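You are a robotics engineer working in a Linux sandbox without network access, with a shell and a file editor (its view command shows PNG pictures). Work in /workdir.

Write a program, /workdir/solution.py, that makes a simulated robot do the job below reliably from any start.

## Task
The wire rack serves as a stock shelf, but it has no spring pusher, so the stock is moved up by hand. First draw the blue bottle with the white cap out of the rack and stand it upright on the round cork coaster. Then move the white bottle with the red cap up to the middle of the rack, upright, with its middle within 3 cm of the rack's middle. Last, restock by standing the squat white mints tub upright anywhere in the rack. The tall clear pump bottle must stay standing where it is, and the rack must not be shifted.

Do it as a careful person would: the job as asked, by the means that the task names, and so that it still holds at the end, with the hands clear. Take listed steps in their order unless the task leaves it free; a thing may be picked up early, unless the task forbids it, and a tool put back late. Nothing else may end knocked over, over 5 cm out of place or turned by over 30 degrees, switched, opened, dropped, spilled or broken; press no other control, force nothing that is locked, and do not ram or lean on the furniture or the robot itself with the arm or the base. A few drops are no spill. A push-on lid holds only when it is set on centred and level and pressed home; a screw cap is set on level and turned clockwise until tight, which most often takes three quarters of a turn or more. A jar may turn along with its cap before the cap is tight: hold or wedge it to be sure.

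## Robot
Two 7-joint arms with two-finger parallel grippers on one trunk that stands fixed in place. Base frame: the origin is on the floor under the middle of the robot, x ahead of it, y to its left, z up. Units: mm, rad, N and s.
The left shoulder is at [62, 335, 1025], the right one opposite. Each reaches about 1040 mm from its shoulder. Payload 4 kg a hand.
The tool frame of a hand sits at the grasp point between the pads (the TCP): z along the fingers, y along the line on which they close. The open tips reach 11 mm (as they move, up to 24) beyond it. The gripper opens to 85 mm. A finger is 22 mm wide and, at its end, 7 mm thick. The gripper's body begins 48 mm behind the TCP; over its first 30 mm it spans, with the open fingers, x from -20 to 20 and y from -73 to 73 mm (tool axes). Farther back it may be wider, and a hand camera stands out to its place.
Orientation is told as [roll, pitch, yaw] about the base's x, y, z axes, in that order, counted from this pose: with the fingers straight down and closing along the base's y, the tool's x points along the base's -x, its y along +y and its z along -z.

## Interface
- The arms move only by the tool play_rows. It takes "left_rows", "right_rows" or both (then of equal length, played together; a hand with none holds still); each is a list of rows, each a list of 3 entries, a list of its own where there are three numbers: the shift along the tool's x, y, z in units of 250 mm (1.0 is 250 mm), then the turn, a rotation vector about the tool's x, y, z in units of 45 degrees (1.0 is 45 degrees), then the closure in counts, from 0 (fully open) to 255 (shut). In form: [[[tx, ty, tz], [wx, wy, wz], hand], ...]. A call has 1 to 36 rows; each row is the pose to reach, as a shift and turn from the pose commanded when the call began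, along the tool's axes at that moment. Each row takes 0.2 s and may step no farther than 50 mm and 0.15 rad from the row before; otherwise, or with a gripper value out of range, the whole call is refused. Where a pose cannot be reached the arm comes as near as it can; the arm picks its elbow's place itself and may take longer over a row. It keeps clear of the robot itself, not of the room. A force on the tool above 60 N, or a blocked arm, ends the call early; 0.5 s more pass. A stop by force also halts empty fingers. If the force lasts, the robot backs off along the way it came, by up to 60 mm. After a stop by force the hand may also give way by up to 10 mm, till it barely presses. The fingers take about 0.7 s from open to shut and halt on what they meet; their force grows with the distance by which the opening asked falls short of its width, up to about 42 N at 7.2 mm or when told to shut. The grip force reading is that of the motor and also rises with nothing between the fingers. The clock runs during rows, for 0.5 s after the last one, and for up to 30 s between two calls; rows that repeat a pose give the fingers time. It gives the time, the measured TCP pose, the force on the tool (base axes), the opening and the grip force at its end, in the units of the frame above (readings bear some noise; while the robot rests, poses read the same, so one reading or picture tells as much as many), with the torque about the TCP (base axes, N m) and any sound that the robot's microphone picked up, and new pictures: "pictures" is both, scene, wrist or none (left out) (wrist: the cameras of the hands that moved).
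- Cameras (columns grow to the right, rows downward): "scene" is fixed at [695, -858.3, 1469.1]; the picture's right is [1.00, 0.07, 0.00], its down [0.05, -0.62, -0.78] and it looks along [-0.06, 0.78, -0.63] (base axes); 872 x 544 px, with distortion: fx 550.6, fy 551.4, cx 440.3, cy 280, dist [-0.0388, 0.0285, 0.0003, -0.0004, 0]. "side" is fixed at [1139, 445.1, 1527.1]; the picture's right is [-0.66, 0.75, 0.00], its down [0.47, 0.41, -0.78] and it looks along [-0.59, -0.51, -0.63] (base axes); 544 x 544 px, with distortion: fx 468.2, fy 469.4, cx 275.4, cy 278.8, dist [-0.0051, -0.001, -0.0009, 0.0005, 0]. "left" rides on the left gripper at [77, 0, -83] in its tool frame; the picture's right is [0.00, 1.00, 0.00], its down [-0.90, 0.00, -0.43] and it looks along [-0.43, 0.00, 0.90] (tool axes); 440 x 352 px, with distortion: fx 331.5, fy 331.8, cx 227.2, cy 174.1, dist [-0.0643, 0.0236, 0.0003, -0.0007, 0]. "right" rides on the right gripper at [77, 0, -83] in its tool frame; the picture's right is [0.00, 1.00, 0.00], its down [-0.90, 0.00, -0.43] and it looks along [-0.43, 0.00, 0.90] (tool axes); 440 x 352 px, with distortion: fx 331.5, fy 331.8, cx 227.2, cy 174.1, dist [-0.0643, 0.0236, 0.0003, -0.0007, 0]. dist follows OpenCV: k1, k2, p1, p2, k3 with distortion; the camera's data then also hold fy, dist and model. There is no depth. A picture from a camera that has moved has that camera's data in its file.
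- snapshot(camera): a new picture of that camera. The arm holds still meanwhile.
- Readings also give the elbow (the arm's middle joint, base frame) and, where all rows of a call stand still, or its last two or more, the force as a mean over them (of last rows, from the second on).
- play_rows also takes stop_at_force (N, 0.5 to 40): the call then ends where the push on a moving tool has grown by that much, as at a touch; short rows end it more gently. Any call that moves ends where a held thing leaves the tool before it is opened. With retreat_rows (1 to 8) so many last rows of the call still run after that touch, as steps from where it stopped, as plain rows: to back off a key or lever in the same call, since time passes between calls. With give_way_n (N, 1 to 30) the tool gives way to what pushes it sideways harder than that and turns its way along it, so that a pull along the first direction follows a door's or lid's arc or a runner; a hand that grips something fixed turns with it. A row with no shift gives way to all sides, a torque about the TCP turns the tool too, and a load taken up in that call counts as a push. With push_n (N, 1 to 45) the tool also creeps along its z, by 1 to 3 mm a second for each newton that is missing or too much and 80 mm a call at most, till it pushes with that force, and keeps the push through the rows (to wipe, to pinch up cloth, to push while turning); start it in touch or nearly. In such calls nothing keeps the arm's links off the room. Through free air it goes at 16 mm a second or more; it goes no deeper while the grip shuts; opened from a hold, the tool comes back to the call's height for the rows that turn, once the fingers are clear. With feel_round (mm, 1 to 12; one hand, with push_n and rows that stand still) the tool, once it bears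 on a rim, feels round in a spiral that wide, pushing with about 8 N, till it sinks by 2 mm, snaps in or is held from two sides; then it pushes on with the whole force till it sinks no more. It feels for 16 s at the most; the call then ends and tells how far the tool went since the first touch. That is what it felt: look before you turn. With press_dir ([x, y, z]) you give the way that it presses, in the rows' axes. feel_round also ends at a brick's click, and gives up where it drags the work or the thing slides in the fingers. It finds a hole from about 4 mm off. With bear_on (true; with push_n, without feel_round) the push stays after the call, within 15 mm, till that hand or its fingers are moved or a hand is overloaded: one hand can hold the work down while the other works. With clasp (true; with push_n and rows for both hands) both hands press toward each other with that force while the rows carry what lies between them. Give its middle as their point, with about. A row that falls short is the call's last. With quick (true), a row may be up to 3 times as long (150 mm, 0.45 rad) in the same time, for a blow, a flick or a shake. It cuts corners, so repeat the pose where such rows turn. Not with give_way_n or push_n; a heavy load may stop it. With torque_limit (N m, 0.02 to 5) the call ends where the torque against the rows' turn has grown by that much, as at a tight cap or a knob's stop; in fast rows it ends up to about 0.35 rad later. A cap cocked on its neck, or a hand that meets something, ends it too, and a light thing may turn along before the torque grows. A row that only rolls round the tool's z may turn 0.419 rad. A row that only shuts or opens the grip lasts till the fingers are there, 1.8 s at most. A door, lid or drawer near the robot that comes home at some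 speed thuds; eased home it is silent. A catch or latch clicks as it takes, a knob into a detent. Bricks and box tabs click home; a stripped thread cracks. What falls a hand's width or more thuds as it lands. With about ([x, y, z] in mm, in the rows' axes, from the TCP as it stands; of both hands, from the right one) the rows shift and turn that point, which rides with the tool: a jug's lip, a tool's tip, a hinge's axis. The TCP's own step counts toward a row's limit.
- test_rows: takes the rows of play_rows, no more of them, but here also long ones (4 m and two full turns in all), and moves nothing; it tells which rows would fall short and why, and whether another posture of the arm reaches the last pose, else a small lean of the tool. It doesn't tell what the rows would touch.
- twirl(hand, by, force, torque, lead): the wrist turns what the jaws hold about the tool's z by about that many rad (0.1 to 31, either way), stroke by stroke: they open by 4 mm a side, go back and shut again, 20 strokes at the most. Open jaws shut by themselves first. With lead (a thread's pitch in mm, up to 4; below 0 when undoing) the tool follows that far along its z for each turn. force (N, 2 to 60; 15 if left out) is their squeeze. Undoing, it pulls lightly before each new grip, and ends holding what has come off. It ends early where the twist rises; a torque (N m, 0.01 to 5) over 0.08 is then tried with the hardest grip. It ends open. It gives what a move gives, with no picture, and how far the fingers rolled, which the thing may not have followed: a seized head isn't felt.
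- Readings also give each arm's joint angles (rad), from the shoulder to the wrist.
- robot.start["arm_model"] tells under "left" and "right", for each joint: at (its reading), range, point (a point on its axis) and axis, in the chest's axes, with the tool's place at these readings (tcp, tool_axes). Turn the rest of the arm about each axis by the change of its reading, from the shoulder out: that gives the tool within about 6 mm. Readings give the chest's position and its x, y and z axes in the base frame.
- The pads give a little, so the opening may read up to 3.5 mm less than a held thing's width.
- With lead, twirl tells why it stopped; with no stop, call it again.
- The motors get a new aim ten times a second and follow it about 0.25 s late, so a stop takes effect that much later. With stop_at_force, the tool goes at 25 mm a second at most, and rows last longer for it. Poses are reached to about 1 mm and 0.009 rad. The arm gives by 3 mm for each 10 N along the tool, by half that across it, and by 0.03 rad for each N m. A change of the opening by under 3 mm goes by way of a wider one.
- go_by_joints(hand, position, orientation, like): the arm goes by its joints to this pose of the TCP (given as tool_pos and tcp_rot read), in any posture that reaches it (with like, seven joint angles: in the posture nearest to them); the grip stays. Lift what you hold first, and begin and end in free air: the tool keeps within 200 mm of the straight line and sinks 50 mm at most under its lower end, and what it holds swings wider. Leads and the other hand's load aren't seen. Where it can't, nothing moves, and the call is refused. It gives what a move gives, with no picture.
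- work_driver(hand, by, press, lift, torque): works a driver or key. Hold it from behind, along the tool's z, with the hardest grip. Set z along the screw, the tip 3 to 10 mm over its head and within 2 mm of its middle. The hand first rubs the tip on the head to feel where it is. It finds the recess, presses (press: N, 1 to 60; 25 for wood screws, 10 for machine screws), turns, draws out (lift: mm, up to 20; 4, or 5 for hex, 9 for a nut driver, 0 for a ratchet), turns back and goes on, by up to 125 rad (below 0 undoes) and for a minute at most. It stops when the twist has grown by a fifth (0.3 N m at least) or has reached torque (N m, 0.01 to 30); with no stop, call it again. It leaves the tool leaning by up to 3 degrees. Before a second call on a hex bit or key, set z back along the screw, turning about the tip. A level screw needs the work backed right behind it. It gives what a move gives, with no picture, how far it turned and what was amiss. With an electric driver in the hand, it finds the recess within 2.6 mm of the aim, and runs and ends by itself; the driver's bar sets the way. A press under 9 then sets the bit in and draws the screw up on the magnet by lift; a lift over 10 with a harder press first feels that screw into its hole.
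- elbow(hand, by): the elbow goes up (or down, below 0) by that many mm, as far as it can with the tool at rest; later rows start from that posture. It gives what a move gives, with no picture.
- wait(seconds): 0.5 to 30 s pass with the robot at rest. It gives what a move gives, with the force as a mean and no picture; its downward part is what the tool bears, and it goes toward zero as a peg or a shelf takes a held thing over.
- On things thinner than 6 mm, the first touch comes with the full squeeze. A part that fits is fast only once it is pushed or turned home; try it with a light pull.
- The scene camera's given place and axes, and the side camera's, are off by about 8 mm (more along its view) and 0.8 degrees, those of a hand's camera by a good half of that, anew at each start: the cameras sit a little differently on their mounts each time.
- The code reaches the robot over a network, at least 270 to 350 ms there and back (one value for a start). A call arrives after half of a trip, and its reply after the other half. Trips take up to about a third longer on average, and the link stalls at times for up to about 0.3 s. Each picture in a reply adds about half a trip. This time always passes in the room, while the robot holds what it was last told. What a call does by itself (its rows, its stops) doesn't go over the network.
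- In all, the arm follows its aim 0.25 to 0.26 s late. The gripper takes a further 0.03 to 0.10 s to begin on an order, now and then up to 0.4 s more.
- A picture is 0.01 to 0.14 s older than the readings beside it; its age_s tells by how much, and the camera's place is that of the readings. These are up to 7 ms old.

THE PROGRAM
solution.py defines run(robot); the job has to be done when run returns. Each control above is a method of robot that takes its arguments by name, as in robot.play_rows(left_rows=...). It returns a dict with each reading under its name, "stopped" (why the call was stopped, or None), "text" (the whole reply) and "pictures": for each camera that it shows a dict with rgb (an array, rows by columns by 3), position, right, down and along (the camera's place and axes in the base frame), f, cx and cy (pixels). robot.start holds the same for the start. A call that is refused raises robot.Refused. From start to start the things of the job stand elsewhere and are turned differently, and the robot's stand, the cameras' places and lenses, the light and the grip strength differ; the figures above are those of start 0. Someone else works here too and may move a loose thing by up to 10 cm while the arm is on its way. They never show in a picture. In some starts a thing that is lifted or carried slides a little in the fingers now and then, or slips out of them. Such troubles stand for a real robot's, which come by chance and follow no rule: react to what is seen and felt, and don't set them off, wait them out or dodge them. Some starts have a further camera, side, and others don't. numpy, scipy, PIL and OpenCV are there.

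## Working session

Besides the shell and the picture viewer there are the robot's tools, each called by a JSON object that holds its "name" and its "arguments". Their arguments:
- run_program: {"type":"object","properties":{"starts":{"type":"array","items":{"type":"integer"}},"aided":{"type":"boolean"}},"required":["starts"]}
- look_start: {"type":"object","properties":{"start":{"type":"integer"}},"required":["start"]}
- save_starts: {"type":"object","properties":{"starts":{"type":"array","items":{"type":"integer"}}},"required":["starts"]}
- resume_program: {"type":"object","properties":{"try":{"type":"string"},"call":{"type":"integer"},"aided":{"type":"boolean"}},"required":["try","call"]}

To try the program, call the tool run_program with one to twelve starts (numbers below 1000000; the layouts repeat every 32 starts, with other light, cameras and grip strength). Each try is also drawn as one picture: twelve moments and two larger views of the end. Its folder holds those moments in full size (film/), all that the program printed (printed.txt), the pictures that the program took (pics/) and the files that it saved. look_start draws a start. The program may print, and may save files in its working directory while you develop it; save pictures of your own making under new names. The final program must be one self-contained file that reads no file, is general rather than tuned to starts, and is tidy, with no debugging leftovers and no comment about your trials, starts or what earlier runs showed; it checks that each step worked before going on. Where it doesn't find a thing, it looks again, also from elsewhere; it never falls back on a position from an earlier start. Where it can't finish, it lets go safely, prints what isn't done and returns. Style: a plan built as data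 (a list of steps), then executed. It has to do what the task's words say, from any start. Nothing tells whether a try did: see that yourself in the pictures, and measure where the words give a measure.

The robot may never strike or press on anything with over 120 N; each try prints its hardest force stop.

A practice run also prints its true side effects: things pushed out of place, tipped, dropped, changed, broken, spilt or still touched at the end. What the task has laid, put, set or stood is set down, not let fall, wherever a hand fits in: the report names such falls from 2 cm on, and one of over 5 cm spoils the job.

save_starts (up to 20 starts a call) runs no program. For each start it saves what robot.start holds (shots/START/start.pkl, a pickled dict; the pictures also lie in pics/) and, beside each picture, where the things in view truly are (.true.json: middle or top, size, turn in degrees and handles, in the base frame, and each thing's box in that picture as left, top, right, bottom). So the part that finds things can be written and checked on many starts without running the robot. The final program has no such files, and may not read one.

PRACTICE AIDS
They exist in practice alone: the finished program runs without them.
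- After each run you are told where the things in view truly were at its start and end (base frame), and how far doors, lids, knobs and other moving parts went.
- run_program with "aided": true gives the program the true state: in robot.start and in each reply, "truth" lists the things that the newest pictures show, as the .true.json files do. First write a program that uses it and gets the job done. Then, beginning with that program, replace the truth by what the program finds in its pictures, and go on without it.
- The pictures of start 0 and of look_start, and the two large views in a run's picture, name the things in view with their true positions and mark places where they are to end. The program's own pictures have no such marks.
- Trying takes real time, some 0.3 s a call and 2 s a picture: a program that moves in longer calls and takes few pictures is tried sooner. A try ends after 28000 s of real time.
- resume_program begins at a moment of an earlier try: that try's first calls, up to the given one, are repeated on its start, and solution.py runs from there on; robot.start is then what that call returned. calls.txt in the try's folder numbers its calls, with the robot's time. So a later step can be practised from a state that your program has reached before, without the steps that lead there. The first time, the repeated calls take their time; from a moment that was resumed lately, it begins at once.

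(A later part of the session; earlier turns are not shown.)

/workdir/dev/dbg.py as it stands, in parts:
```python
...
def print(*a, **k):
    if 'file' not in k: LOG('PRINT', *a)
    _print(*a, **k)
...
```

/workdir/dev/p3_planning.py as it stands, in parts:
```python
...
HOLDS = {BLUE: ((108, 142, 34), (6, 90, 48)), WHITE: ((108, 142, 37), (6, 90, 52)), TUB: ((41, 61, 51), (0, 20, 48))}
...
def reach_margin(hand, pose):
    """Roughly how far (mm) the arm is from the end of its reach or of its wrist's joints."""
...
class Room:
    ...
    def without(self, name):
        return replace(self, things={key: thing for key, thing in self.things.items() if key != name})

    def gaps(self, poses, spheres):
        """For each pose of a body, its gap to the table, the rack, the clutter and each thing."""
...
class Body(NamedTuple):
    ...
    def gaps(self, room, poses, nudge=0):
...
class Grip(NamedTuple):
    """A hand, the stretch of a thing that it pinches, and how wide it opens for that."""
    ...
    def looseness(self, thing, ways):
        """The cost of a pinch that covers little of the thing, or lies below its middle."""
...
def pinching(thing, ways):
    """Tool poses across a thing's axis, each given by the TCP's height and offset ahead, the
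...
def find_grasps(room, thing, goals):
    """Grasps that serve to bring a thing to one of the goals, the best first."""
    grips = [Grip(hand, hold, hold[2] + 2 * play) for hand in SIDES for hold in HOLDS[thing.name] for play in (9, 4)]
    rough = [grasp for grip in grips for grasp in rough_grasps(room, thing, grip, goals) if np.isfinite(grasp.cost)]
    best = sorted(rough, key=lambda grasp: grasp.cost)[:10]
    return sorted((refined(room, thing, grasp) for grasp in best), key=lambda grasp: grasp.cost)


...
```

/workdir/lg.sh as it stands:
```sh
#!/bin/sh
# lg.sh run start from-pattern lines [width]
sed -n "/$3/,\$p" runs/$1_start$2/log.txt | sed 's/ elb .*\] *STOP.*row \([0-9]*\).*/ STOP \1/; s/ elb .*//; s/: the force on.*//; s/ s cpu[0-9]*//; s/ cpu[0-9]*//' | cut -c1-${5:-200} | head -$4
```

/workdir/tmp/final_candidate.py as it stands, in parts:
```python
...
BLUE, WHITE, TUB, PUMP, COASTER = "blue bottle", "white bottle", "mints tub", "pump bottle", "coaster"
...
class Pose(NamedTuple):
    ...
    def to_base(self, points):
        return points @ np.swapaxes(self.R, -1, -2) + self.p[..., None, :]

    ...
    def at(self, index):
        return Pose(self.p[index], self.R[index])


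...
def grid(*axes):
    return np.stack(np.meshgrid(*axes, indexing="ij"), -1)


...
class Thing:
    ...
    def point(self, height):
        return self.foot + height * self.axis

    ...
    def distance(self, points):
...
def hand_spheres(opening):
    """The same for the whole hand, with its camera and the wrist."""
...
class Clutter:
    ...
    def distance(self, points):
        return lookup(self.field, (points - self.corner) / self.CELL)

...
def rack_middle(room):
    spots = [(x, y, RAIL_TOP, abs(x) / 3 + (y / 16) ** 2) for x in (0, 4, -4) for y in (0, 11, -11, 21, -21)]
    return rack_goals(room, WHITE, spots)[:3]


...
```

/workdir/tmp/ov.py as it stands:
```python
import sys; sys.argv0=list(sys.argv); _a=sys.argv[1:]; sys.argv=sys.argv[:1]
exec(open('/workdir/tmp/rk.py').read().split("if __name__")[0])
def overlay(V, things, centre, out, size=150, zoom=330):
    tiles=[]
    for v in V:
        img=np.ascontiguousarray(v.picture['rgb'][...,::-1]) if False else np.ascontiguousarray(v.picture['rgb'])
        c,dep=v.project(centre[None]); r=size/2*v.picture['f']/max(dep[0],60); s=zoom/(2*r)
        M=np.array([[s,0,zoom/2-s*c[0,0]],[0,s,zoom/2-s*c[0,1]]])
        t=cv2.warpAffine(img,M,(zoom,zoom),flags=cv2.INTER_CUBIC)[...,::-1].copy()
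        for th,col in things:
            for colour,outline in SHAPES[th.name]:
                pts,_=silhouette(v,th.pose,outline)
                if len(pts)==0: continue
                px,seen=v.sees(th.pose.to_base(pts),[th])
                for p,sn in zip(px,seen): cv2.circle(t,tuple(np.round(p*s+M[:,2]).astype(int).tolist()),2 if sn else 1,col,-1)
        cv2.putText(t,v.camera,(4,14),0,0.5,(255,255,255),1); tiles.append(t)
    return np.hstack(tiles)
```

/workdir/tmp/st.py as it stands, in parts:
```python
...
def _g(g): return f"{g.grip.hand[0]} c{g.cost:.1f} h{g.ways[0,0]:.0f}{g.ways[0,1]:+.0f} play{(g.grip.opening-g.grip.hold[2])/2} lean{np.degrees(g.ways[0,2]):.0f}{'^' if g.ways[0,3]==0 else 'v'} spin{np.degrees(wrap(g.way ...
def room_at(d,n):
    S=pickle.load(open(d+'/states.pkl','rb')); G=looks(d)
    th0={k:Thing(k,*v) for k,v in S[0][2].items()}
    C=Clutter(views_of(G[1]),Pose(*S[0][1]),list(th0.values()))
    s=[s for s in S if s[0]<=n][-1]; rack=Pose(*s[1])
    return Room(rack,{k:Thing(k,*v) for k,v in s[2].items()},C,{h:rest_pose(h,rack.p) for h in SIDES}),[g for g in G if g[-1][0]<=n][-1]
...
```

```bash
cd /workdir; cat dev/p1_geometry.py; cat dev/p4_robot.py
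```

```text
"""Moves up the stock in a wire rack: bottle out, bottle up to the middle, tub in.

The rack and the things are found by fitting their shapes to pictures from several
sides; the rack's wires also serve to calibrate the cameras. Grasps and paths are
searched against these shapes. Units: mm, rad, N; base frame unless said otherwise.
"""
import itertools
from collections import Counter
from contextlib import suppress
from dataclasses import dataclass, replace
from functools import cached_property, lru_cache, reduce
from typing import Callable, NamedTuple

import cv2
import numpy as np
from scipy import ndimage
from scipy.optimize import least_squares
from scipy.sparse.csgraph import dijkstra
from scipy.spatial.transform import Rotation

# ---------------------------------------------------------------- the workplace

TABLE = 768.0                                   # height of the table top
AREA = ((480, 1200), (-760, 920))               # the part of it that is searched
UP = np.array([0.0, 0.0, 1.0])

BLUE, WHITE, TUB, PUMP, COASTER = "blue bottle", "white bottle", "mints tub", "pump bottle", "coaster"

# Each thing is a stack of convex, round parts: (colour, outline as (height, radius) pairs).
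# It is searched for by its first part.
SHAPES = {
    BLUE: (("blue", ((0, 24), (93, 24), (106, 13))), ("white", ((106, 17), (142, 17)))),
    WHITE: (("red", ((106, 18.5), (142, 18.5))), ("white", ((0, 26), (93, 26), (106, 14)))),
    PUMP: (("white", ((0, 34), (124, 34), (152, 14))), ("white", ((152, 17), (174, 17))),
           ("white", ((192, 12), (200, 12)))),
    TUB: (("white", ((0, 24), (43, 25.5), (61, 25.5))),),
    COASTER: (("cork", ((0, 50), (6, 50))),),
}

# The rack in its own frame: rails along y lie on cross wires along x, and each pair of
# wires is bent up into a loop at both ends. Things stand on the two middle rails, or on
# the table in the gaps.
RAILS, CROSS_WIRES = (12, 98.5), (32, 118)
RACK_HALF = (143, 160)
RAIL_TOP, LOOP_TOP, WIRE = 10, 108, 2.5

# ---------------------------------------------------------------- the robot

SIDES = {"left": 1, "right": -1}
UPPER_ARM, FOREARM, WRIST_TO_TCP = 421, 314, 310
HAND_CAMERA = np.array([77.0, 0.0, -83.0])
CAMERA_PITCH = 0.445                            # between the tool's z and its camera's view
FULL_OPENING, SHUT = 85.0, 255


# ---------------------------------------------------------------- geometry

class Pose(NamedTuple):
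    """A position and a rotation matrix, or a stack of each."""
    p: np.ndarray
    R: np.ndarray

    def to_base(self, points):
        return points @ np.swapaxes(self.R, -1, -2) + self.p[..., None, :]

    def shifted(self, by):
        return Pose(self.p + by, self.R)

    def at(self, index):
        return Pose(self.p[index], self.R[index])


def stack(poses):
    return Pose(np.array([pose.p for pose in poses]), np.array([pose.R for pose in poses]))


def length(v):
    return np.sqrt((np.asarray(v) ** 2).sum(-1))


def unit(v):
    return v / np.maximum(length(v), 1e-9)[..., None]


def turn(vector):
    return Rotation.from_rotvec(vector).as_matrix()


def about(axis, angle):
    """Rotation about x, y or z (0, 1, 2) by an angle or an array of them."""
    return turn(np.multiply.outer(angle, np.eye(3)[axis]))


def angle_between(a, b):
    return np.arccos(np.clip((unit(a) * unit(b)).sum(-1), -1, 1))


def swing(a, b):
    """Rotation vector of the shortest turn from direction a to direction b."""
    return unit(np.cross(a, b)) * angle_between(a, b)[..., None]


def heading(v):
    return np.arctan2(v[..., 1], v[..., 0])


def line(a, b, spacing):
    return np.linspace(a, b, int(np.ceil(length(np.subtract(b, a)) / spacing)) + 1)


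def ring(radius, height, count):
    angles = np.arange(count) * 2 * np.pi / count
    return np.c_[radius * np.cos(angles), radius * np.sin(angles), np.full(count, height)]


def grid(*axes):
    return np.stack(np.meshgrid(*axes, indexing="ij"), -1)


def segment_distance(points, a, b):
    a, ab = np.asarray(a), np.subtract(b, a)
    along = np.clip((points - a) @ ab / (ab @ ab), 0, 1)
    return length(points - a - along[..., None] * ab)


def lookup(table, indices):
    """Interpolated values of an array at fractional indices (last axis)."""
    return ndimage.map_coordinates(table, np.moveaxis(indices, -1, 0), order=1, mode="nearest")


@lru_cache
def outline_field(name):
    """Signed distance to a thing's outline, by (height + 80, radius) in half millimetres."""
    heights, radii = grid(np.arange(-80, 280, 0.5), np.arange(0, 130, 0.5)).transpose(2, 0, 1)
    inside = np.zeros(heights.shape, bool)
    for _, outline in SHAPES[name]:
        inside |= radii <= np.interp(heights, *zip(*outline), left=-1, right=-1)
    return (ndimage.distance_transform_edt(~inside) - ndimage.distance_transform_edt(inside)) / 2


@dataclass
class Thing:
    """A round thing: the middle of its base, and its axis from there to the top."""
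    name: str
    foot: np.ndarray
    axis: np.ndarray
    spout: np.ndarray = None                    # from the pump's head to the tip of its spout

    @cached_property
    def height(self):
        return max(outline[-1][0] for _, outline in SHAPES[self.name])

    @property
    def radius(self):
        return max(radius for _, outline in SHAPES[self.name] for _, radius in outline)

    @property
    def middle(self):
        return self.point(self.height / 2)

    @property
    def tilt(self):
        return angle_between(self.axis, UP)

    @cached_property
    def pose(self):
        return Pose(self.foot, turn(swing(UP, self.axis + (1e-6, 0, 0))))

    def point(self, height):
        return self.foot + height * self.axis

    def carried(self, source, target):
        """The thing as it is once a hand that holds it has gone from one pose to another."""
        R = target.R @ source.R.T
        return Thing(self.name, target.p + R @ (self.foot - source.p), R @ self.axis)

    def reversed(self):
        return Thing(self.name, self.point(self.height), -self.axis)

    def gap_to(self, other):
        return max(length(self.point(h) - other.point(h)) for h in (0, self.height))

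    def distance(self, points):
        offset = points - self.foot
        height = offset @ self.axis
        radius = np.sqrt(np.maximum((offset ** 2).sum(-1) - height ** 2, 0))
        field = outline_field(self.name)
        distance = field[np.clip(2 * height + 160.5, 0, len(field) - 1).astype(int),
                         np.minimum(2 * radius + 0.5, field.shape[1] - 1).astype(int)]
        if self.spout is not None:
            head = self.point(self.height - 5)
            distance = np.minimum(distance, segment_distance(points, head, head + self.spout) - 6)
        return distance


@lru_cache
def thing_spheres(name):
    """Spheres (x, y, z, radius) that fill a thing, in its own frame."""
    centres = []
    for _, outline in SHAPES[name]:
        (low, _), (high, _) = outline[0], outline[-1]
        centres.append(line((0, 0, low + 5), (0, 0, high - 5), 7))
        centres += [ring(radius - 4, np.clip(height, low + 4, high - 4), 14) for height, radius in outline]
        centres.append(ring(outline[0][1] / 2, low + 6, 7))
    centres = np.vstack(centres)
    return np.c_[centres, -Thing(name, np.zeros(3), UP).distance(centres)]


def rack_wires():
    """The straight pieces of wire in one quarter of the rack."""
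    (x, y), top, bend = RACK_HALF, LOOP_TOP, 13
    (x1, x2), (y1, y2), rail = RAILS, CROSS_WIRES, RAIL_TOP - WIRE
    lengthwise = [(x1, 0, rail), (x1, y, rail), (x1, y, top - bend), (x1 + bend, y, top),
                  (x2 - bend, y, top), (x2, y, top - bend), (x2, y, rail), (x2, 0, rail)]
    crosswise = [(0, y1, 3.5), (x, y1, 3.5), (x, y1, top - bend), (x, y1 + bend, top),
                 (x, y2 - bend, top), (x, y2, top - bend), (x, y2, 3.5), (0, y2, 3.5)]
    return [piece for path in (lengthwise, crosswise) for piece in zip(path, path[1:])]


@lru_cache
def rack_field():
    """Distance to the wires in one quarter of the rack, every 2.5 mm."""
    points = grid(np.arange(0, 225, 2.5), np.arange(0, 240, 2.5), np.arange(0, 190, 2.5))
    return reduce(np.minimum, (segment_distance(points, a, b) for a, b in rack_wires())) - WIRE


@lru_cache
def rack_marks():
    """Points on the level wires, which show clearly in pictures, and the wires' directions."""
    points, directions = [], []
    for (a, b), mirror in itertools.product(rack_wires(), itertools.product((1, -1), (1, -1), (1,))):
        if a[2] == b[2]:
            points.append(line(a, b, 9)[1:-1] * mirror)
            directions.append(np.tile(unit(np.subtract(b, a) * mirror), (len(points[-1]), 1)))
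    return np.vstack(points), np.vstack(directions)


def rack_pose(x, y, yaw):
    return Pose(np.array([x, y, TABLE]), about(2, yaw))


def rack_distance(rack, points):
    return lookup(rack_field(), np.abs((points - rack.p) @ rack.R) / 2.5)


@lru_cache
def finger_spheres(opening):
    """Spheres (x, y, z, radius) that fill both fingers and their links, in the tool frame."""
    y = opening / 2 + 7.8
    z = -74 + np.sqrt(57.2 ** 2 - (y - 12.7) ** 2)
    knuckle, crank = (y + 17.3, z - 6.5), (59, z - 56)
    bars = (((y - 4.1, z + 27), (y - 4.1, z + 38), 11, 3.7),    # from, to, half width, radius
            ((y - 2.3, z + 5), (y - 2.3, z + 24), 11, 5.5),
            ((y + 1, z), knuckle, 14, 6.5), (knuckle, crank, 14, 7),
            (crank, (32, -81), 7, 7), ((y, z - 2), (14, -72), 19.5, 6))
    return np.array([(x, side * y, z, radius)
                     for a, b, half, radius in bars for y, z in line(a, b, 1.6 * radius) for side in (1, -1)
                     for x in line(radius - half, half - radius, 2.3 * radius)])


@lru_cache
def hand_spheres(opening):
    """The same for the whole hand, with its camera and the wrist."""
    blocks = (((-20, -26, -90), (20, 26, -48), 11),             # low corner, high corner, radius
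              ((-55, -16, -122), (-30, 16, -79), 9),
              ((60, -15, -116), (98, 15, -79), 11),
              ((30, -47, -160), (80, 47, -127), 15))
    spheres = [finger_spheres(opening), np.c_[ring(26, -101, 12), np.full(12, 12)]]
    for low, high, radius in blocks:
        centres = grid(*(line(a + radius, b - radius, 1.6 * radius) for a, b in zip(low, high))).reshape(-1, 3)
        spheres.append(np.c_[centres, np.full(len(centres), radius)])
    spheres.append([(0, 0, z, np.interp(z, (-310, -230), (54, 39))) for z in line(-125, -WRIST_TO_TCP, 20)])
    return np.vstack(spheres)


def shoulder(hand):
    return np.array([62.0, 335.0 * SIDES[hand], 1025.0])


def wrist(pose):
    return pose.p - WRIST_TO_TCP * pose.R[..., 2]


# ---------------------------------------------------------------- the robot's controls

TOOL_AT_ZERO = np.diag([-1.0, 1, -1])           # the tool's axes at zero roll, pitch and yaw
ELBOW_UP = [-0.7, 0.4, 0.0, 1.5, -1.0, 1.4, 1.8]  # joint angles of either arm at rest
LOW_ELBOW = 1080
MAX_ROWS = 36
NARROW = 12                                     # through narrower gaps the hand feels its way
BUMP, TOUCH = 5, 3                              # N


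class Trouble(Exception):
    """Something has not gone as planned."""


class Stopped(Trouble):
    """A move has ended early."""


def timed(path, gaps_at):
    """A path as one point for each row, slow at its ends, bends and narrows, and which rows are narrow."""
    points = respaced(path, 3)
    gone, ways = distances_along(points), unit(np.gradient(points, axis=0))
    gaps = ndimage.minimum_filter1d(gaps_at(points), 7, mode="nearest")
    bends = length(ways - ndimage.uniform_filter1d(ways, 7, axis=0, mode="nearest"))
    steps = np.clip(np.min([1.2 * gaps - 4, 20 / (length(ways[:, 3:]) + 1e-6), 4 / (bends + 1e-6)], axis=0), 4, 42)
    steps[[0, -1]] = 4
    steps = (steps + np.abs(gone[:, None] - gone)).min(1)
    clock = np.r_[0, np.cumsum(np.diff(gone) / steps[1:])]
    ticks = line(0, clock[-1] + 1e-6, 1)[1:]
    narrow = np.pad(np.interp(ticks, clock, gaps) < NARROW, 2)
    return interpolated(points, clock, ticks), ndimage.binary_closing(narrow, iterations=2)[2:-2]


def cut_short(path, by):
    """A path without its last so many mm."""
    gone = distances_along(path)
    return interpolated(path, gone, np.r_[gone[gone < gone[-1] - by], max(gone[-1] - by, 0)])


class Rig:
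    """The arms and the cameras, in terms of poses and views."""

    def __init__(self, robot):
        self.robot, self.readings = robot, dict(robot.start)
        self.aims = {hand: self.pose(hand) for hand in SIDES}       # the poses last commanded
        self.closures = dict.fromkeys(SIDES, 0)
        self.fixed_cameras = [camera for camera in robot.start["pictures"] if camera not in SIDES]
        self.errors = {camera: np.zeros(6) for camera in (*self.fixed_cameras, *SIDES)}

    def call(self, control, **arguments):
        try:
            reply = control(**arguments)
        except self.robot.Refused as refusal:
            raise Trouble(f"a call was refused: {refusal}") from refusal
        self.readings.update(reply)
        return reply

    def pose(self, hand):
        R = Rotation.from_euler("xyz", self.readings[hand + "_tcp_rot"]).as_matrix() @ TOOL_AT_ZERO
        return Pose(np.array(self.readings[hand + "_tool_pos"], float), R)

    def opening(self, hand):
        return float(np.clip(self.readings[hand + "_opening"], 0, FULL_OPENING))

    def view(self, camera, picture=None):
        picture = picture or self.call(self.robot.snapshot, camera=camera)["pictures"][camera]
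        spheres = []
        for hand in SIDES:
            pose, elbow, own = self.pose(hand), self.readings[hand + "_elbow"], hand_spheres(round(self.opening(hand)))
            links = np.vstack([line(shoulder(hand), elbow, 30), line(elbow, wrist(pose), 30)])
            spheres += [np.c_[pose.to_base(own[:, :3]), own[:, 3]], np.c_[links, np.full(len(links), 50)]]
        return View(camera, picture, self.errors, np.vstack(spheres))

    def rows(self, hand, points):
        aim, poses = self.aims[hand], to_pose(points)
        shifts = (poses.p - aim.p) @ aim.R / 250
        turns = Rotation.from_matrix(aim.R.T @ poses.R).as_rotvec() / (np.pi / 4)
        return {hand + "_rows": [[*move, self.closures[hand]] for move in zip(shifts.tolist(), turns.tolist())]}

    def reaches(self, hand, path):
        """Whether the arm, from its present posture, can follow a path."""
        gone = distances_along(path)
        points = interpolated(path, gone, np.linspace(0, gone[-1], MAX_ROWS))
        return f"{hand} hand would fall short" not in self.call(self.robot.test_rows, **self.rows(hand, points))["text"]

    def play(self, hand, points, **options):
        """Plays one row for each point. Gives the reason if that was stopped."""
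        for first in range(0, len(points), MAX_ROWS):
            part = points[first:first + MAX_ROWS]
            reply = self.call(self.robot.play_rows, **self.rows(hand, part), pictures="none", **options)
            measured = to_path(self.pose(hand))
            arrived = not reply["stopped"] and length(measured - part[-1]) < 9
            self.aims[hand] = to_pose(part[-1] + 0.25 * (measured - part[-1]) if arrived else measured)
            if not arrived:
                return reply["stopped"] or "the arm fell short"
        return None

    def follow(self, hand, path, gaps_at=lambda points: np.full(len(points), FAR)):
        """Goes along a path from the present pose. Gives the reason if that was stopped."""
        points, narrow = timed(np.vstack([to_path(self.aims[hand]), path]), gaps_at)
        for part in np.split(np.arange(len(points)), np.flatnonzero(np.diff(narrow)) + 1):
            if not narrow[part[0]] and self.readings[hand + "_elbow"][2] < LOW_ELBOW:
                self.call(self.robot.elbow, hand=hand, by=200)
            stopped = self.play(hand, points[part], **({"stop_at_force": BUMP} if narrow[part[0]] else {}))
            if stopped:
                return stopped
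        return None

    def set_opening(self, hand, opening):
        self.closures[hand] = int(np.clip(3 * (FULL_OPENING - opening), 0, SHUT))
        self.play(hand, np.tile(to_path(self.aims[hand]), (2, 1)))

    def swing_to(self, hand, pose):
        """Goes through free air by the joints, into a posture with the elbow up; failing that, straight."""
        angles = Rotation.from_matrix(pose.R @ TOOL_AT_ZERO).as_euler("xyz").tolist()
        try:
            self.call(self.robot.go_by_joints, hand=hand, position=pose.p.tolist(), orientation=angles, like=ELBOW_UP)
            self.aims[hand] = self.pose(hand)
        except Trouble:
            self.follow(hand, to_path(pose))
```

```bash
cd /workdir; cat probe.sh tmp/probe_tail.py build.sh; cat tmp/jam.py tmp/cem.py tmp/st.py; cat dev/dbg.py
```

```text
#!/bin/sh
cd /workdir && ./build.sh final && echo "STAGES = $1" >> solution.py && cat tmp/probe_tail.py >> solution.py

def run(robot):
    robot.start = {**robot.start, 'pictures': robot.start.get('pictures') or {}}
    rig = Rig(robot); rig.closures['right'] = SHUT
    start = rig.aims['right']; foot = np.array([945.5, -291.5, 768.5])
    def pose(tx, ty, lift):
        R = turn(np.cross(UP, (tx, ty, 0))); f = foot + (26 * np.hypot(tx, ty) + lift) * UP
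        return to_path(Pose(f + R @ (start.p - foot), R @ start.R))
    last = to_path(start)
    for stage in STAGES:
        goal = pose(*stage); pts = line(last, goal, 4)[1:]; last = goal
        stop = rig.play('right', pts, stop_at_force=5); F = rig.readings['right_ft_force']
        tr = {t['name']: t for t in robot.snapshot(camera='scene').get('truth') or [] if 'centre' in t}
        p, r = tr.get('hand gel bottle', {}), tr.get('wire rack', {})
        print(stage, 'F', F, 'pump', p.get('centre'), p.get('tilt'), 'rack', r.get('centre'), (stop or '')[:20])
#!/bin/sh
cd /workdir && cat dev/p1_geometry.py dev/p2_vision.py dev/p3_planning.py dev/p4_robot.py dev/p5_job.py > solution.py
[ "$1" = final ] || cat dev/dbg.py >> solution.py
python -c "import ast;ast.parse(open('/workdir/solution.py').read())"
exec(open('/workdir/tmp/st.py').read())
np.set_printoptions(linewidth=200,suppress=True,precision=1)
def profile(room,body,path,step=8):
    pts=respaced(path,step); P=to_pose(pts); r=room.without(body.load.name); names=list(r.things)
    h=r.gaps(P,hand_spheres(round(body.opening))); sp=thing_spheres(body.load.name)
    l=r.gaps(P,np.c_[body.load.pose.to_base(sp[:,:3]),sp[:,3]]); k=3+names.index(PUMP)
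    n=22
    print('  hand-pump',np.round(h[:n,k]).astype(int)); print('  load-pump',np.round(l[:n,k]).astype(int)); print('  load-rack',np.round(l[:n,1]).astype(int)); print('  hand-rack',np.round(h[:n,1]).astype(int))
    print('  lift     ',np.round(pts[:n,2]-pts[0,2]).astype(int))
if __name__=='__main__':
  for d in _a:
    room,_=room_at('runs/'+d,53); th=room.things[WHITE]
    print(d,'white',in_rack_frame(room,th.foot),th.axis@room.rack.R*100,'pump',in_rack_frame(room,room.things[PUMP].foot),room.things[PUMP].spout)
    gs=find_grasps(room,th,rack_middle(room))
    for g in gs[:3]: print(' ',_g(g))
    g=gs[0]; pick,place=pinching(th,g.ways[0]),pinching(g.goal.thing,g.ways[1]); body=Body(g.grip.hand,g.grip.hold[2],th.carried(pick,ORIGIN))
    p=find_path(room,body,pick,place.shifted(HOVER*UP))
    profile(room,body,p)
exec(open('/workdir/tmp/st.py').read())
np.set_printoptions(linewidth=200,suppress=True,precision=2)
d=_a[0]; room,_=room_at('runs/'+d,53); th=room.things[WHITE]
g=find_grasps(room,th,rack_middle(room))[0]; print(_g(g))
pick=pinching(th,g.ways[0]); body=Body(g.grip.hand,g.grip.hold[2],th.carried(pick,ORIGIN))
names=list(room.without(WHITE).things); k=3+names.index(PUMP); n=3+len(names)
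def poses(W):   # W (...,stages,6): tip x,y, twist, foot x,y, lift
    v=np.stack([-W[...,1],W[...,0],W[...,2]],-1)/100; R=turn(v.reshape(-1,3)).reshape(*v.shape,3)
    feet=th.foot+W[...,3:6]+(26*length(v[...,:2]))[...,None]*UP
    return Pose(feet+R@(pick.p-th.foot),R@pick.R)
def dense(W):
    W=np.concatenate([0*W[...,:1,:],W],-2); s=np.array([1/3,2/3,1])[:,None]
    return (W[...,:-1,None,:]*(1-s)+W[...,1:,None,:]*s).reshape(*W.shape[:-2],-1,6)
def cost(W):
    D=dense(W); G=body.gaps(room,poses(D)); G[...,n+3:2*n]+=4; G[...,n]+=5
    steps=length(np.diff(np.concatenate([0*D[...,:1,:],D],-2),axis=-2)*(1.4,1.4,.5,1,1,1))
    return (tightness(G)*(steps+1)).sum(-1)
W=np.array([(0,-2,0,0,0,3),(-1,-12,0,0,0,3),(-9,-19,0,0,0,2),(-9,-19,0,-3,-4,25)],float); c=cost(W[None])[0]; print(c)
for sc in np.geomspace(3,.4,45):
    ch=RANDOM.normal(size=(50,4,6))*sc*(RANDOM.uniform(size=(50,4,6))<.35); ch[:,-1,-1]=0; ch[0]=0
    C=cost(W+ch); W=W+ch[C.argmin()]
print(C.min()); print(W); G=body.gaps(room,poses(dense(W)))
for lab,i in(('hand-pump',k),('load-pump',n+k),('load-rack',n+1),('load-table',n),('reach',-1)): print(lab,np.round(G[:,i],1))
import sys; _a=sys.argv[1:]
exec(open('/workdir/tmp/ov.py').read())
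def wrap(angle): return (angle + np.pi) % (2 * np.pi) - np.pi
exec(open('/workdir/dev/p5_job.py').read())
def _g(g): return f"{g.grip.hand[0]} c{g.cost:.1f} h{g.ways[0,0]:.0f}{g.ways[0,1]:+.0f} play{(g.grip.opening-g.grip.hold[2])/2} lean{np.degrees(g.ways[0,2]):.0f}{'^' if g.ways[0,3]==0 else 'v'} spin{np.degrees(wrap(g.ways[:,4]))} goal{g.goal.thing.foot}{'R' if g.goal.regrip else ''}"
def room_at(d,n):
    S=pickle.load(open(d+'/states.pkl','rb')); G=looks(d)
    th0={k:Thing(k,*v) for k,v in S[0][2].items()}
    C=Clutter(views_of(G[1]),Pose(*S[0][1]),list(th0.values()))
    s=[s for s in S if s[0]<=n][-1]; rack=Pose(*s[1])
    return Room(rack,{k:Thing(k,*v) for k,v in s[2].items()},C,{h:rest_pose(h,rack.p) for h in SIDES}),[g for g in G if g[-1][0]<=n][-1]
class FakeRig:
    def __init__(s,room): s.aims=room.hands
    def reaches(s,*a): return True
def choose(room,step):
    job=Job.__new__(Job); job.room=room; job.rig=FakeRig(room); job.regrips=Counter(); job.lost=set(); t=time.time()
    try: g,p=job.choose(step); print(_g(g),round(time.time()-t)); return g
    except Trouble as e: print(e,round(time.time()-t))


# ===== development only =====
import time as _time, pickle as _pickle, traceback as _tb, functools as _ft
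np.set_printoptions(linewidth=220, suppress=True, precision=1)
_T0 = _time.process_time(); _S = {'truth': {}, 't': 0, 'n': 0, 'looks': [], 'states': []}
_NAMES = {BLUE: ('hand lotion bottle', 57.5), WHITE: ('lens cleaner bottle', 57.5), PUMP: ('hand gel bottle', 80), TUB: ('mints tub', 26), COASTER: ('coaster', 3)}
def wrap(angle): return (angle + np.pi) % (2 * np.pi) - np.pi
def LOG(*a):
    with open('log.txt', 'a') as f: print(f"[{_S['n']} {_S['t']:.0f}s cpu{_time.process_time()-_T0:.0f}]", *a, file=f)
_print = print
def print(*a, **k):
    if 'file' not in k: LOG('PRINT', *a)
    _print(*a, **k)
class _Spy:
    def __init__(s, r): s._r = r; s.start = r.start; s.Refused = r.Refused
    def __getattr__(s, name):
        def call(**kw):
            r = getattr(s._r, name)(**kw); _S['n'] += 1; _S['t'] = r.get('time_s', _S['t'])
            for t in r.get('truth') or []:
                if 'centre' in t: _S['truth'][t['name']] = (t, _S['n'])
            if name in ('play_rows', 'go_by_joints', 'elbow'):
                h = kw.get('hand') or ('left' if 'left_rows' in kw else 'right')
                LOG('  ', name[:4], h[0], len(kw.get(h + '_rows', [])), kw.get('stop_at_force', ''), r[h + '_tool_pos'], 'F', r[h + '_ft_force'], 'op', r[h + '_opening'], 'elb', np.round(r[h + '_elbow']).astype(int), 'q', np.array(r[h + '_joint angles']), ('STOP ' + r['stopped'][:150]) if r['stopped'] else '', r.get('sound', r.get('sounds', '')))
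            if name == 'test_rows': LOG('   test', r['text'][:300].replace('\n', ' '))
            return r
        return call
def _things(job):
    out = []
    for n, t in job.room.things.items():
        tr = _S['truth'].get(_NAMES[n][0]); e = ''
        if tr and _S['n'] - tr[1] < 40: e = f" err{t.point(_NAMES[n][1]) - tr[0]['centre']}/{np.degrees(t.tilt) - tr[0].get('tilt', 0):.0f}"
        out.append(f"{n[:4]}{np.round(t.foot - [0, 0, TABLE]).astype(int)}t{np.degrees(t.tilt):.0f}{e}")
    return ' '.join(out) + f' lost={job.lost or ""}'
def _wrap(cls, name, after):
    f = getattr(cls, name) if cls else globals()[name]
    def g(*a, **k):
        t = _time.process_time(); r = f(*a, **k); after(r, _time.process_time() - t, *a, **k); return r
    setattr(cls, name, g) if cls else globals().__setitem__(name, g)
_S['shares'] = []
_wrap(None, 'fit_thing', lambda r, dt, views, start, others, *a, **k: (not a or k.get('freedoms') == 3) and k.get('freedoms') != 2 and _S['shares'].append(f"{start.name[:2].upper() if k else start.name[:2]}{r[1] if r[1] is None else round(float(r[1]), 2)}/{r[0].gap_to(start):.1f}"))
_lh = locate_held
def locate_held(views, expected, hand, others):
    k = len(_S['shares']); r = _lh(views, expected, hand, others); _S['shares'][k + 2:] = [f'H{r.gap_to(expected):.1f}']; return r
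def _looked(r, dt, job, *a):
    LOG('LOOK', f'{dt:.1f}s', ' '.join(_S['shares']), '|', _things(job)); _S['shares'].clear()
    _S['states'].append((_S['n'], tuple(job.room.rack), {n: (t.foot, t.axis, t.spout) for n, t in job.room.things.items()}, job.load and job.load.name, job.hand))
_wrap(Job, 'look', _looked); _wrap(Job, 'survey', _looked)
_wrap(None, 'best_fit', lambda r, dt, *a: LOG('  found', r[0] and (r[0].name, r[0].foot), round(float(r[1]), 2), f'{dt:.1f}s'))
_wrap(None, 'fit_rack', lambda r, dt, *a, **k: _S['shares'].append(f'R{r[0][:2]}{np.degrees(r[0][2]):.1f}/{r[1]:.2f}') if not k else LOG('  rack', r[0][:2], np.degrees(r[0][2]).round(1), round(r[1], 2)))
def _g(g): return f"{g.grip.hand[0]} c{g.cost:.1f} h{g.ways[0,0]:.0f}{g.ways[0,1]:+.0f} play{(g.grip.opening-g.grip.hold[2])/2} lean{np.degrees(g.ways[0,2]):.0f}{'^' if g.ways[0,3]==0 else 'v'} spin{np.degrees(wrap(g.ways[:,4]))} goal{g.goal.thing.foot}{'R' if g.goal.regrip else ''}"
_wrap(None, 'find_grasps', lambda r, dt, *a: LOG('  grasps', [round(g.cost, 1) for g in r][:5] and np.array([g.cost for g in r]), f'{dt:.1f}s'))
_wrap(Job, 'choose', lambda r, dt, job, step: LOG('CHOSE', step.thing, _g(r[0]), f'{dt:.1f}s'))
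def _path(r, dt, room, body, a, b):
    LOG('  path', 'NONE' if r is None else f"L{distances_along(r)[-1]:.0f} c{Passage(room, body, a, b, -9).cost(r):.0f} top{r[:, 2].max():.0f} min{body.gaps(room, to_pose(respaced(r, 4))).min():.1f}", f'{dt:.1f}s ends', body.gaps(room, a).min().round(1), body.gaps(room, b).min().round(1))
    if r is None: _pickle.dump((room.rack, {n: (t.foot, t.axis, t.spout) for n, t in room.things.items()}, room.clutter.field, tuple(body[:2]), body.load and (body.load.name, body.load.foot, body.load.axis), tuple(a), tuple(b)) and ((tuple(room.rack), {n: (t.foot, t.axis, t.spout) for n, t in room.things.items()}, tuple(body[:2]), body.load and (body.load.name, body.load.foot, body.load.axis), tuple(a), tuple(b))), open(f"nopath{_S['n']}.pkl", 'wb'))
_wrap(None, 'find_path', _path)
_wrap(None, 'find_place', lambda r, dt, *a: LOG('  place', round(r[0], 1), r[1] and r[1].p))
def _viewed(r, dt, rig, camera, picture=None):
    _S['looks'].append((_S['n'], camera, {k: (cv2.imencode('.png', v)[1] if k == 'rgb' else v) for k, v in r.picture.items()}, {k: v for k, v in rig.readings.items() if k.startswith(('left_', 'right_'))}, {c: e.copy() for c, e in rig.errors.items()}, {k: v[0] for k, v in _S['truth'].items()}))
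_wrap(Rig, 'view', _viewed)
_ex = Job.execute
def _execute(job, plan):
    try: _ex(job, plan)
    except Exception: LOG(_tb.format_exc()); raise
Job.execute = _execute
_run = run
def run(robot):
    try: _run(_Spy(robot))
    except Exception: LOG(_tb.format_exc()); raise
    finally: _pickle.dump(_S['looks'], open('looks.pkl', 'wb')); _pickle.dump(_S['states'], open('states.pkl', 'wb')); LOG('END')
```

```bash
cd /workdir; ls runs | tail -30; ls runs/023_start908145 runs/023_start908145/pics | head -80; sed -n 50,80p runs/023_start908145/calls.txt | cut -c1-220
```

```text
019_start401
019_start416
019_start448
020_start323
020_start329
020_start340
020_start344
020_start345
020_start349
021_start328
021_start330
021_start335
021_start343
021_start347
021_start350
022_start354
022_start358
022_start360
022_start364
022_start371
022_start480
023_start225336
023_start247069
023_start255114
023_start889567
023_start896339
023_start908145
024_start908145
025_start908145
026_start908145
runs/023_start908145:
calls.txt
film
film.png
pics
printed.txt
solution.py

runs/023_start908145/pics:
000_left.json
000_left.png
000_right.json
000_right.png
000_scene.json
000_scene.png
000_side.json
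000_side.png
005_scene.json
005_scene.png
006_side.json
006_side.png
008_left.json
008_left.png
011_left.json
011_left.png
013_left.json
013_left.png
017_right.json
017_right.png
020_right.json
020_right.png
022_right.json
022_right.png
029_scene.json
029_scene.png
030_side.json
030_side.png
031_left.json
031_left.png
032_right.json
032_right.png
040_scene.json
040_scene.png
041_side.json
041_side.png
042_left.json
042_left.png
043_right.json
043_right.png
047_scene.json
047_scene.png
048_side.json
048_side.png
049_left.json
049_left.png
050_right.json
050_right.png
052_scene.json
052_scene.png
053_side.json
053_side.png
054_left.json
054_left.png
055_right.json
055_right.png
062_scene.json
062_scene.png
063_side.json
063_side.png
064_left.json
064_left.png
065_right.json
065_right.png
070_scene.json
070_scene.png
071_side.json
071_side.png
072_left.json
072_left.png
073_right.json
50 138.7 s snapshot
51 139.3 s snapshot
52 139.8 s snapshot
53 140.4 s snapshot
54 170.8 s test_rows
55 172.3 s play_rows
56 176.4 s play_rows
57 176.7 s snapshot
58 177.3 s snapshot
59 177.9 s snapshot
60 178.4 s snapshot
61 183.3 s play_rows
62 186.4 s play_rows
63 188.0 s play_rows
64 214.7 s play_rows
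65 218.6 s play_rows
66 221.8 s play_rows
67 222.1 s snapshot
68 222.8 s snapshot
69 223.4 s snapshot
70 223.9 s snapshot
71 232.4 s play_rows
72 234.3 s play_rows
73 237.8 s play_rows
74 238.1 s snapshot
75 238.7 s snapshot
76 239.3 s snapshot
77 239.8 s snapshot
78 243.2 s play_rows
79 243.5 s snapshot
80 244.1 s snapshot
```

```bash
cd /workdir; time python tmp/jam.py 018_start337 018_start384 018_start320 018_start331 018_start346
```

```text
018_start337 white [129.5 -84.    0.8] [-7.2 -0.  99.7] pump [ 61.8 -76.6   0. ] [ 0. 35. -0.]
  r c21.9 h144+6 play9.0 lean28^ spin[-8.4 -8.1] goal[ 816.7 -214.8  778. ]
  r c22.0 h144+6 play9.0 lean28^ spin[-9.   1.2] goal[ 817.2 -192.8  778. ]
  r c28.0 h134+10 play9.0 lean29^ spin[3.3 6.9] goal[ 816.9 -203.8  778. ]
  hand-pump [-4 -4 -7 -7 -5 -1  4  1  0 -2  0  3  8 11 14 18 21 25 30 35 40 45]
  load-pump [2 2 1 1 0 0 0 1 1 2 2 2 2 2 2 2 1 2 2 4 6 8]
  load-rack [ 1  2  3  2  2  2  2  1  0  0  0 -1 -1 -1  0  1  2  2  3  4  4  4]
  hand-rack [14 16 17 19 21 22 24 25 27 27 24 23 28 31 34 38 39 40 40 41 60 60]
  lift      [ 0  1  1  2  2  2  2  2  1  0  0  2 10 17 23 29 35 42 49 56 62 69]
018_start384 white [127.6 -86.3   0.1] [-5.5  1.5 99.8] pump [ 62.  -76.9   0. ] [ 0. 35. -0.]
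  r c7.5 h147+2 play9.0 lean21^ spin[ -4.5 -30.6] goal[ 766.9 -155.1  778. ]
  r c8.0 h148+2 play9.0 lean21^ spin[ -1.4 -45.7] goal[ 766.6 -166.1  778. ]
  r c8.2 h148+1 play9.0 lean21^ spin[ -0.1 -50.5] goal[ 767.1 -144.1  778. ]
  hand-pump [ 2  1 -1 -1  1  4  5  2  0  0  3  5  9 12 14 18 23 28 35 42 49 54]
  load-pump [1 1 0 0 0 0 0 0 0 1 2 2 2 2 1 2 3 6 6 6 6 8]
  load-rack [1 1 1 0 0 0 0 0 0 0 0 0 0 0 1 1 2 2 3 4 4 4]
  hand-rack [18 20 22 24 26 27 29 30 31 28 26 29 33 36 38 39 40 56 60 60 60 60]
  lift      [ 0  1  1  2  2  2  2  2  2  1  3 10 18 23 28 33 40 46 53 61 68 74]
018_start320 white [128.  -85.4  -0. ] [-5.7  1.  99.8] pump [ 62.  -76.8   0. ] [ 0. 35. -0.]
  r c8.0 h148+1 play9.0 lean21^ spin[ -3.3 -32.5] goal[ 766.5 -167.2  778. ]
  r c9.1 h150+2 play9.0 lean22^ spin[-15.  -54.5] goal[ 766.7 -156.2  778. ]
  r c10.3 h148+1 play4.0 lean21^ spin[ -0.1 -28.3] goal[ 766.5 -167.2  778. ]
  hand-pump [ 2  1 -1 -1  1  4  4  0 -1  0  2  5  8 12 16 21 26 33 40 46 52 54]
  load-pump [2 1 0 0 0 0 0 0 1 1 2 2 2 2 2 2 3 4 6 6 7 8]
  load-rack [0 2 1 1 1 1 0 0 0 0 0 0 0 0 0 1 2 3 3 4 5 5]
  hand-rack [19 21 23 25 26 28 29 30 31 27 26 29 33 36 39 40 40 56 60 60 60 60]
  lift      [ 0  1  1  2  2  2  2  2  1  1  3 10 18 23 29 34 40 46 54 61 69 76]
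018_start331 white [128.6 -84.8   0.5] [-6.3  0.5 99.8] pump [ 57.2 -70.    0. ] [12.  32.9 -0. ]
  r c7.7 h149-3 play9.0 lean21^ spin[-22.4 -40.3] goal[ 767.5 -205.2  778. ]
  r c8.2 h149-2 play9.0 lean22^ spin[-22.  -22.1] goal[ 767.8 -194.2  778. ]
  r c8.5 h149-2 play9.0 lean21^ spin[-20.8 -54.3] goal[ 767.3 -216.2  778. ]
  hand-pump [ 2  2  1  1  0  1  4  7  8  6  6  8 10 14 17 21 26 32 38 44 50 53]
  load-pump [8 6 6 6 5 5 4 4 4 4 5 5 5 5 4 4 5 6 8 7 8 9]
  load-rack [1 2 2 2 1 1 1 1 1 1 1 1 3 3 4 4 4 4 5 6 6 7]
  hand-rack [19 21 23 26 27 29 31 31 27 23 19 16 19 24 29 34 39 39 53 60 60 60]
  lift      [ 0  0  1  1  1  1  1  1  0  0 -1 -1  6 14 20 26 32 39 46 53 61 68]
018_start346 white [128.8 -84.8   1. ] [-6.3  0.6 99.8] pump [ 57.5 -70.2   0. ] [ 6.1 34.5 -0. ]
  r c5.8 h146-1 play9.0 lean20^ spin[ 3.1 -5.2] goal[ 766.7 -191.2  778. ]
  r c6.1 h145+2 play9.0 lean20^ spin[  9.9 -22.6] goal[ 766.4 -202.2  778. ]
  r c7.2 h148-3 play9.0 lean20^ spin[-13.8 -23.6] goal[ 766.9 -180.2  778. ]
  hand-pump [ 4  2  2  3  2 -2 -8 -6 -6 -6  0  3  7 10 13 17 21 27 33 38 43 46]
  load-pump [8 6 6 6 5 4 4 4 4 4 4 5 5 5 4 4 4 6 8 8 8 8]
  load-rack [1 2 2 2 1 1 1 1 1 1 1 1 2 2 3 5 4 5 5 6 7 7]
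  hand-rack [19 20 22 24 27 29 32 34 30 26 23 19 21 25 30 34 39 42 43 60 60 60]
  lift      [ 0  0  1  1  2  1  1  1  1  0 -1 -1  6 14 20 26 32 38 46 53 61 68]
real	2m50.494s
user	2m43.067s
sys	0m0.953s
```

```bash
cd /workdir; python - <<'E'
from PIL import Image
d='runs/023_start908145/pics/'
a=Image.open(d+'053_side.png');b=Image.open(d+'052_scene.png');c=Image.open(d+'065_right.png');e=Image.open(d+'022_right.png');f=Image.open(d+'020_right.png')
W=Image.new('RGB',(1420,900)); W.paste(b,(0,0)); W.paste(a,(872,0)); W.paste(c,(0,546)); W.paste(e,(450,546)); W.paste(f,(900,546)); W.save('tmp/a.png')
E
```

```text
(no output)
```

View /workdir/tmp/a.png

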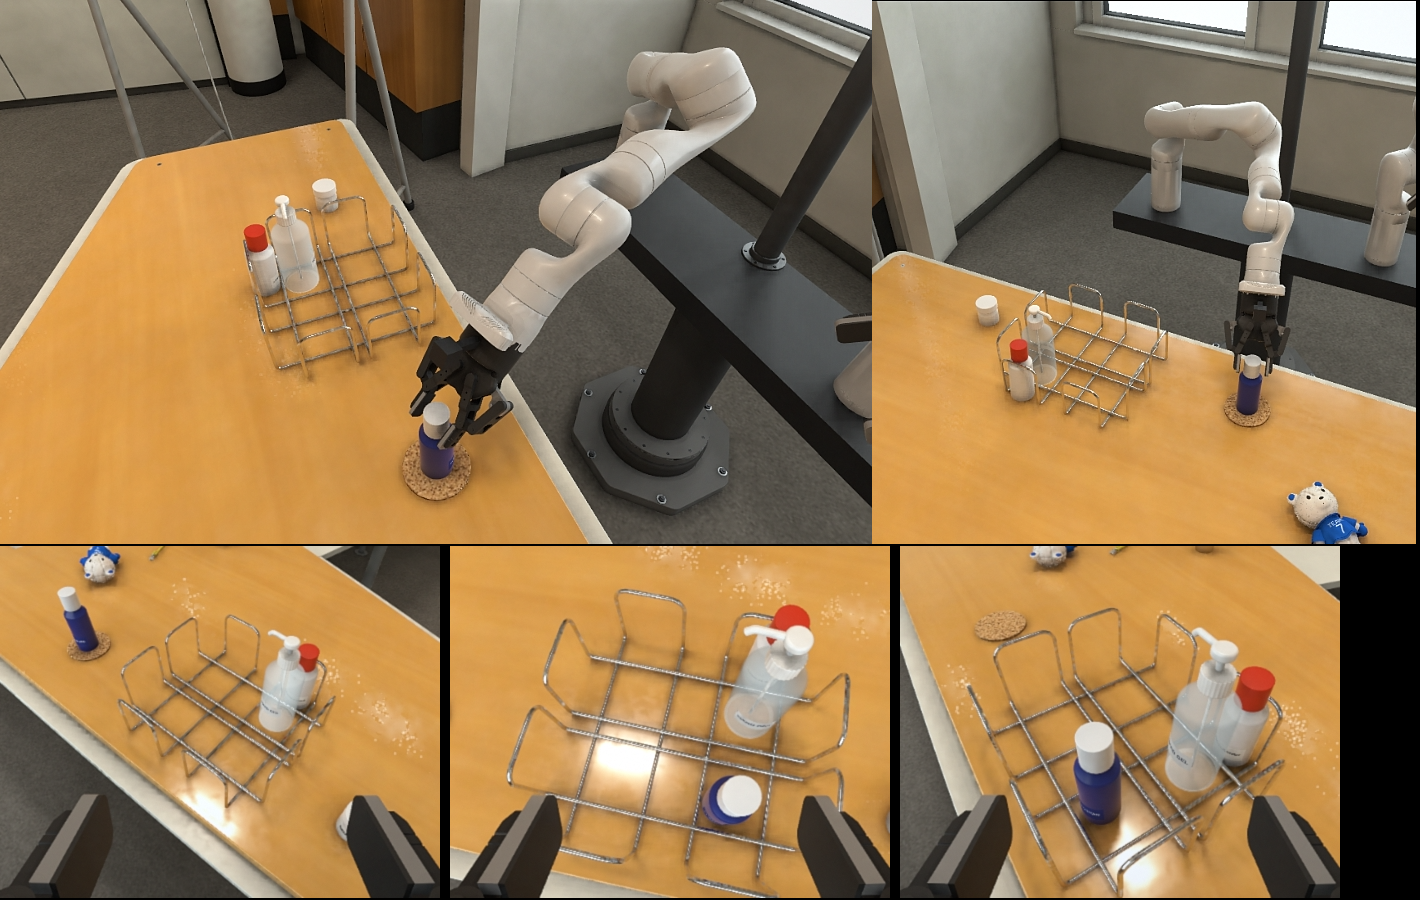

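```bash
cd /workdir; cat > tmp/pareto.py <<'E'
exec(open('/workdir/tmp/st.py').read())
np.set_printoptions(linewidth=200,suppress=True,precision=2)
d=_a[0]; room,_=room_at('runs/'+d,53); th=room.things[WHITE]
grip=Grip('right',HOLDS[WHITE][0],37+18)
ways=grid(np.arange(136,156,2.),np.arange(-2,17,2.),np.radians(np.arange(16,44,2.)),[0,np.pi],np.radians(np.arange(-40,45,8.))).reshape(-1,5)
P=pinching(th,ways); rm=reach_margin('right',P); ok=(rm>-1)&(rm<12); ways=ways[ok]; P=P.at(ok); rm=rm[ok]
r=room.without(WHITE); k=3+list(r.things).index(PUMP)
Go=r.gaps(P,hand_spheres(55)); Gc=r.gaps(P,hand_spheres(37)); gap=np.minimum(Go.min(-1),Gc.min(-1))
cov=16/np.sqrt(grip.looseness(th,ways))-0.5
print(len(ways))
for c in (3,4,5,6,7,8,10,12,14,16,20):
    m=cov>=c
    if m.any():
        i=np.flatnonzero(m)[gap[m].argmax()]; print(c,'gap',gap[i].round(1),'open',Go[i,k].round(1),'closed',Gc[i,k].round(1),'cov',cov[i].round(1),'reach',rm[i].round(1),ways[i,:2],np.degrees(ways[i,2:]))
g=find_grasps(room,th,rack_middle(room))[0]; print(_g(g),16/np.sqrt(grip.looseness(th,g.ways[0]))-0.5,reach_margin('right',pinching(th,g.ways[0])))
pick=pinching(th,g.ways[0]); S=hand_spheres(37); dd=room.things[PUMP].distance(pick.to_base(S[:,:3]))-S[:,3]
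for i in dd.argsort()[:6]: print(S[i],dd[i].round(1))
print('pump head in tool',(room.things[PUMP].point(200)-pick.p)@pick.R)
E
python tmp/pareto.py 018_start337; ./lg.sh 018 337 "CHOSE white" 14 200
```

```text
2263
3 gap -2.3 open -2.3 closed -2.3 cov 3.6 reach 0.7 [150.   6.] [28.  0.  0.]
4 gap -2.5 open -2.5 closed -2.5 cov 4.1 reach 2.3 [152.   4.] [28.  0.  0.]
5 gap -3.5 open -3.5 closed -3.5 cov 5.6 reach 2.6 [150.   4.] [28.  0.  0.]
6 gap -4.0 open -4.0 closed -4.0 cov 6.4 reach 1.2 [146.   6.] [28.  0.  0.]
7 gap -4.5 open -4.5 closed -4.5 cov 8.0 reach 1.5 [144.   6.] [28.  0.  0.]
8 gap -4.5 open -4.5 closed -4.5 cov 8.0 reach 1.5 [144.   6.] [28.  0.  0.]
10 gap -5.0 open -5.0 closed -5.0 cov 11.0 reach 3.5 [144.   4.] [28.  0.  0.]
12 gap -5.8 open -5.8 closed -5.8 cov 13.0 reach 3.7 [142.   4.] [28.  0.  0.]
14 gap -7.0 open -7.0 closed -7.0 cov 15.3 reach 2.8 [142.   2.] [28.  0. -8.]
16 gap -8.0 open -8.0 closed -8.0 cov 17.3 reach 3.1 [140.   2.] [28.  0. -8.]
20 gap -9.0 open -9.0 closed -9.0 cov 20.5 reach 0.0 [138.  -2.] [26.  0.  0.]
r c21.9 h144+6 play9.0 lean28^ spin[-8.39 -8.13] goal[ 816.66 -214.81  778.  ] 7.738900598272675 0.8024277447091208
[ -9.   0. -79.  11.] -3.7
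[ -9.   0. -69.  11.] -3.5
[-39.  -7. -88.   9.] -3.5
[-39.   7. -88.   9.] -3.0
[ -9. -15. -79.  11.] -0.4
[ -9.  15. -79.  11.] 0.1
pump head in tool [-24.34  -0.72 -80.75]
[54 135s] CHOSE white bottle r c22.2 h144+6 play9.0 lean29^ spin[ -9.5 -17.2] goal[ 816.7 -214.8  778. ] 26.1s
[55 167s]    play r 2  [539.9, -420.4, 1190.4] F [0.7, 0.0, 0.9] op 55.0
[56 171s]    play r 17  [937.5, -299.2, 969.7] F [0.0, 1.4, -0.2] op 55.0
[60 171s] LOOK 2.5s R[ 816.7 -203.7]-1.3/0.72 bl0.82/1.4 wh0.58/1.3 pu0.72/1.5 mi0.76/2.4 co0.51/1.1 | blue[780 174   5]t0 err[-0.   2.1 -0.1]/0 whit[ 945 -291    1]t4 err[ 0.4  0.4 -0.8]/0 pump[ 877 
[60 171s]   path L69 c1244 top971 min-4.0 1.0s ends 28.0 -4.0
[61 178s]    play r 2  [940.1, -296.4, 950.9] F [-0.6, -0.6, -1.5] op 55.0
[62 181s]    play r 11 5 [938.9, -290.7, 916.7] F [1.1, -0.5, 3.0] op 55.0
[63 183s]    play r 2  [939.1, -289.8, 916.7] F [-3.1, -0.5, 3.4] op 36.0
[63 183s]   place 0.2 [ 822.  -203.8  925.9]
[63 183s]   path L277 cinf top992 min-15.0 10.0s ends -4.5 13.5
[64 201s]    play r 35 5 [906.6, -221.3, 985.7] F [0.2, -1.1, -0.3] op 36.0
[65 203s]    play r 6  [848.2, -184.4, 974.9] F [0.5, 0.0, -0.6] op 36.0
[69 203s] LOOK 1.7s R[ 817.3 -203.9]-1.1/0.69 WH0.63/4.3 wh0.65/4.8 H4.3 bl0.83/1.4 pu0.74/2.1 mi0.71/2.2 co0.52/1.2 | blue[780 174   5]t0 err[-0.   2.1 -0.1]/0 whit[ 856 -175   61]t5 err[0.  2.3 0.8]
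[69 203s]   place 0.1 [ 819.7 -206.5  923.9]
```

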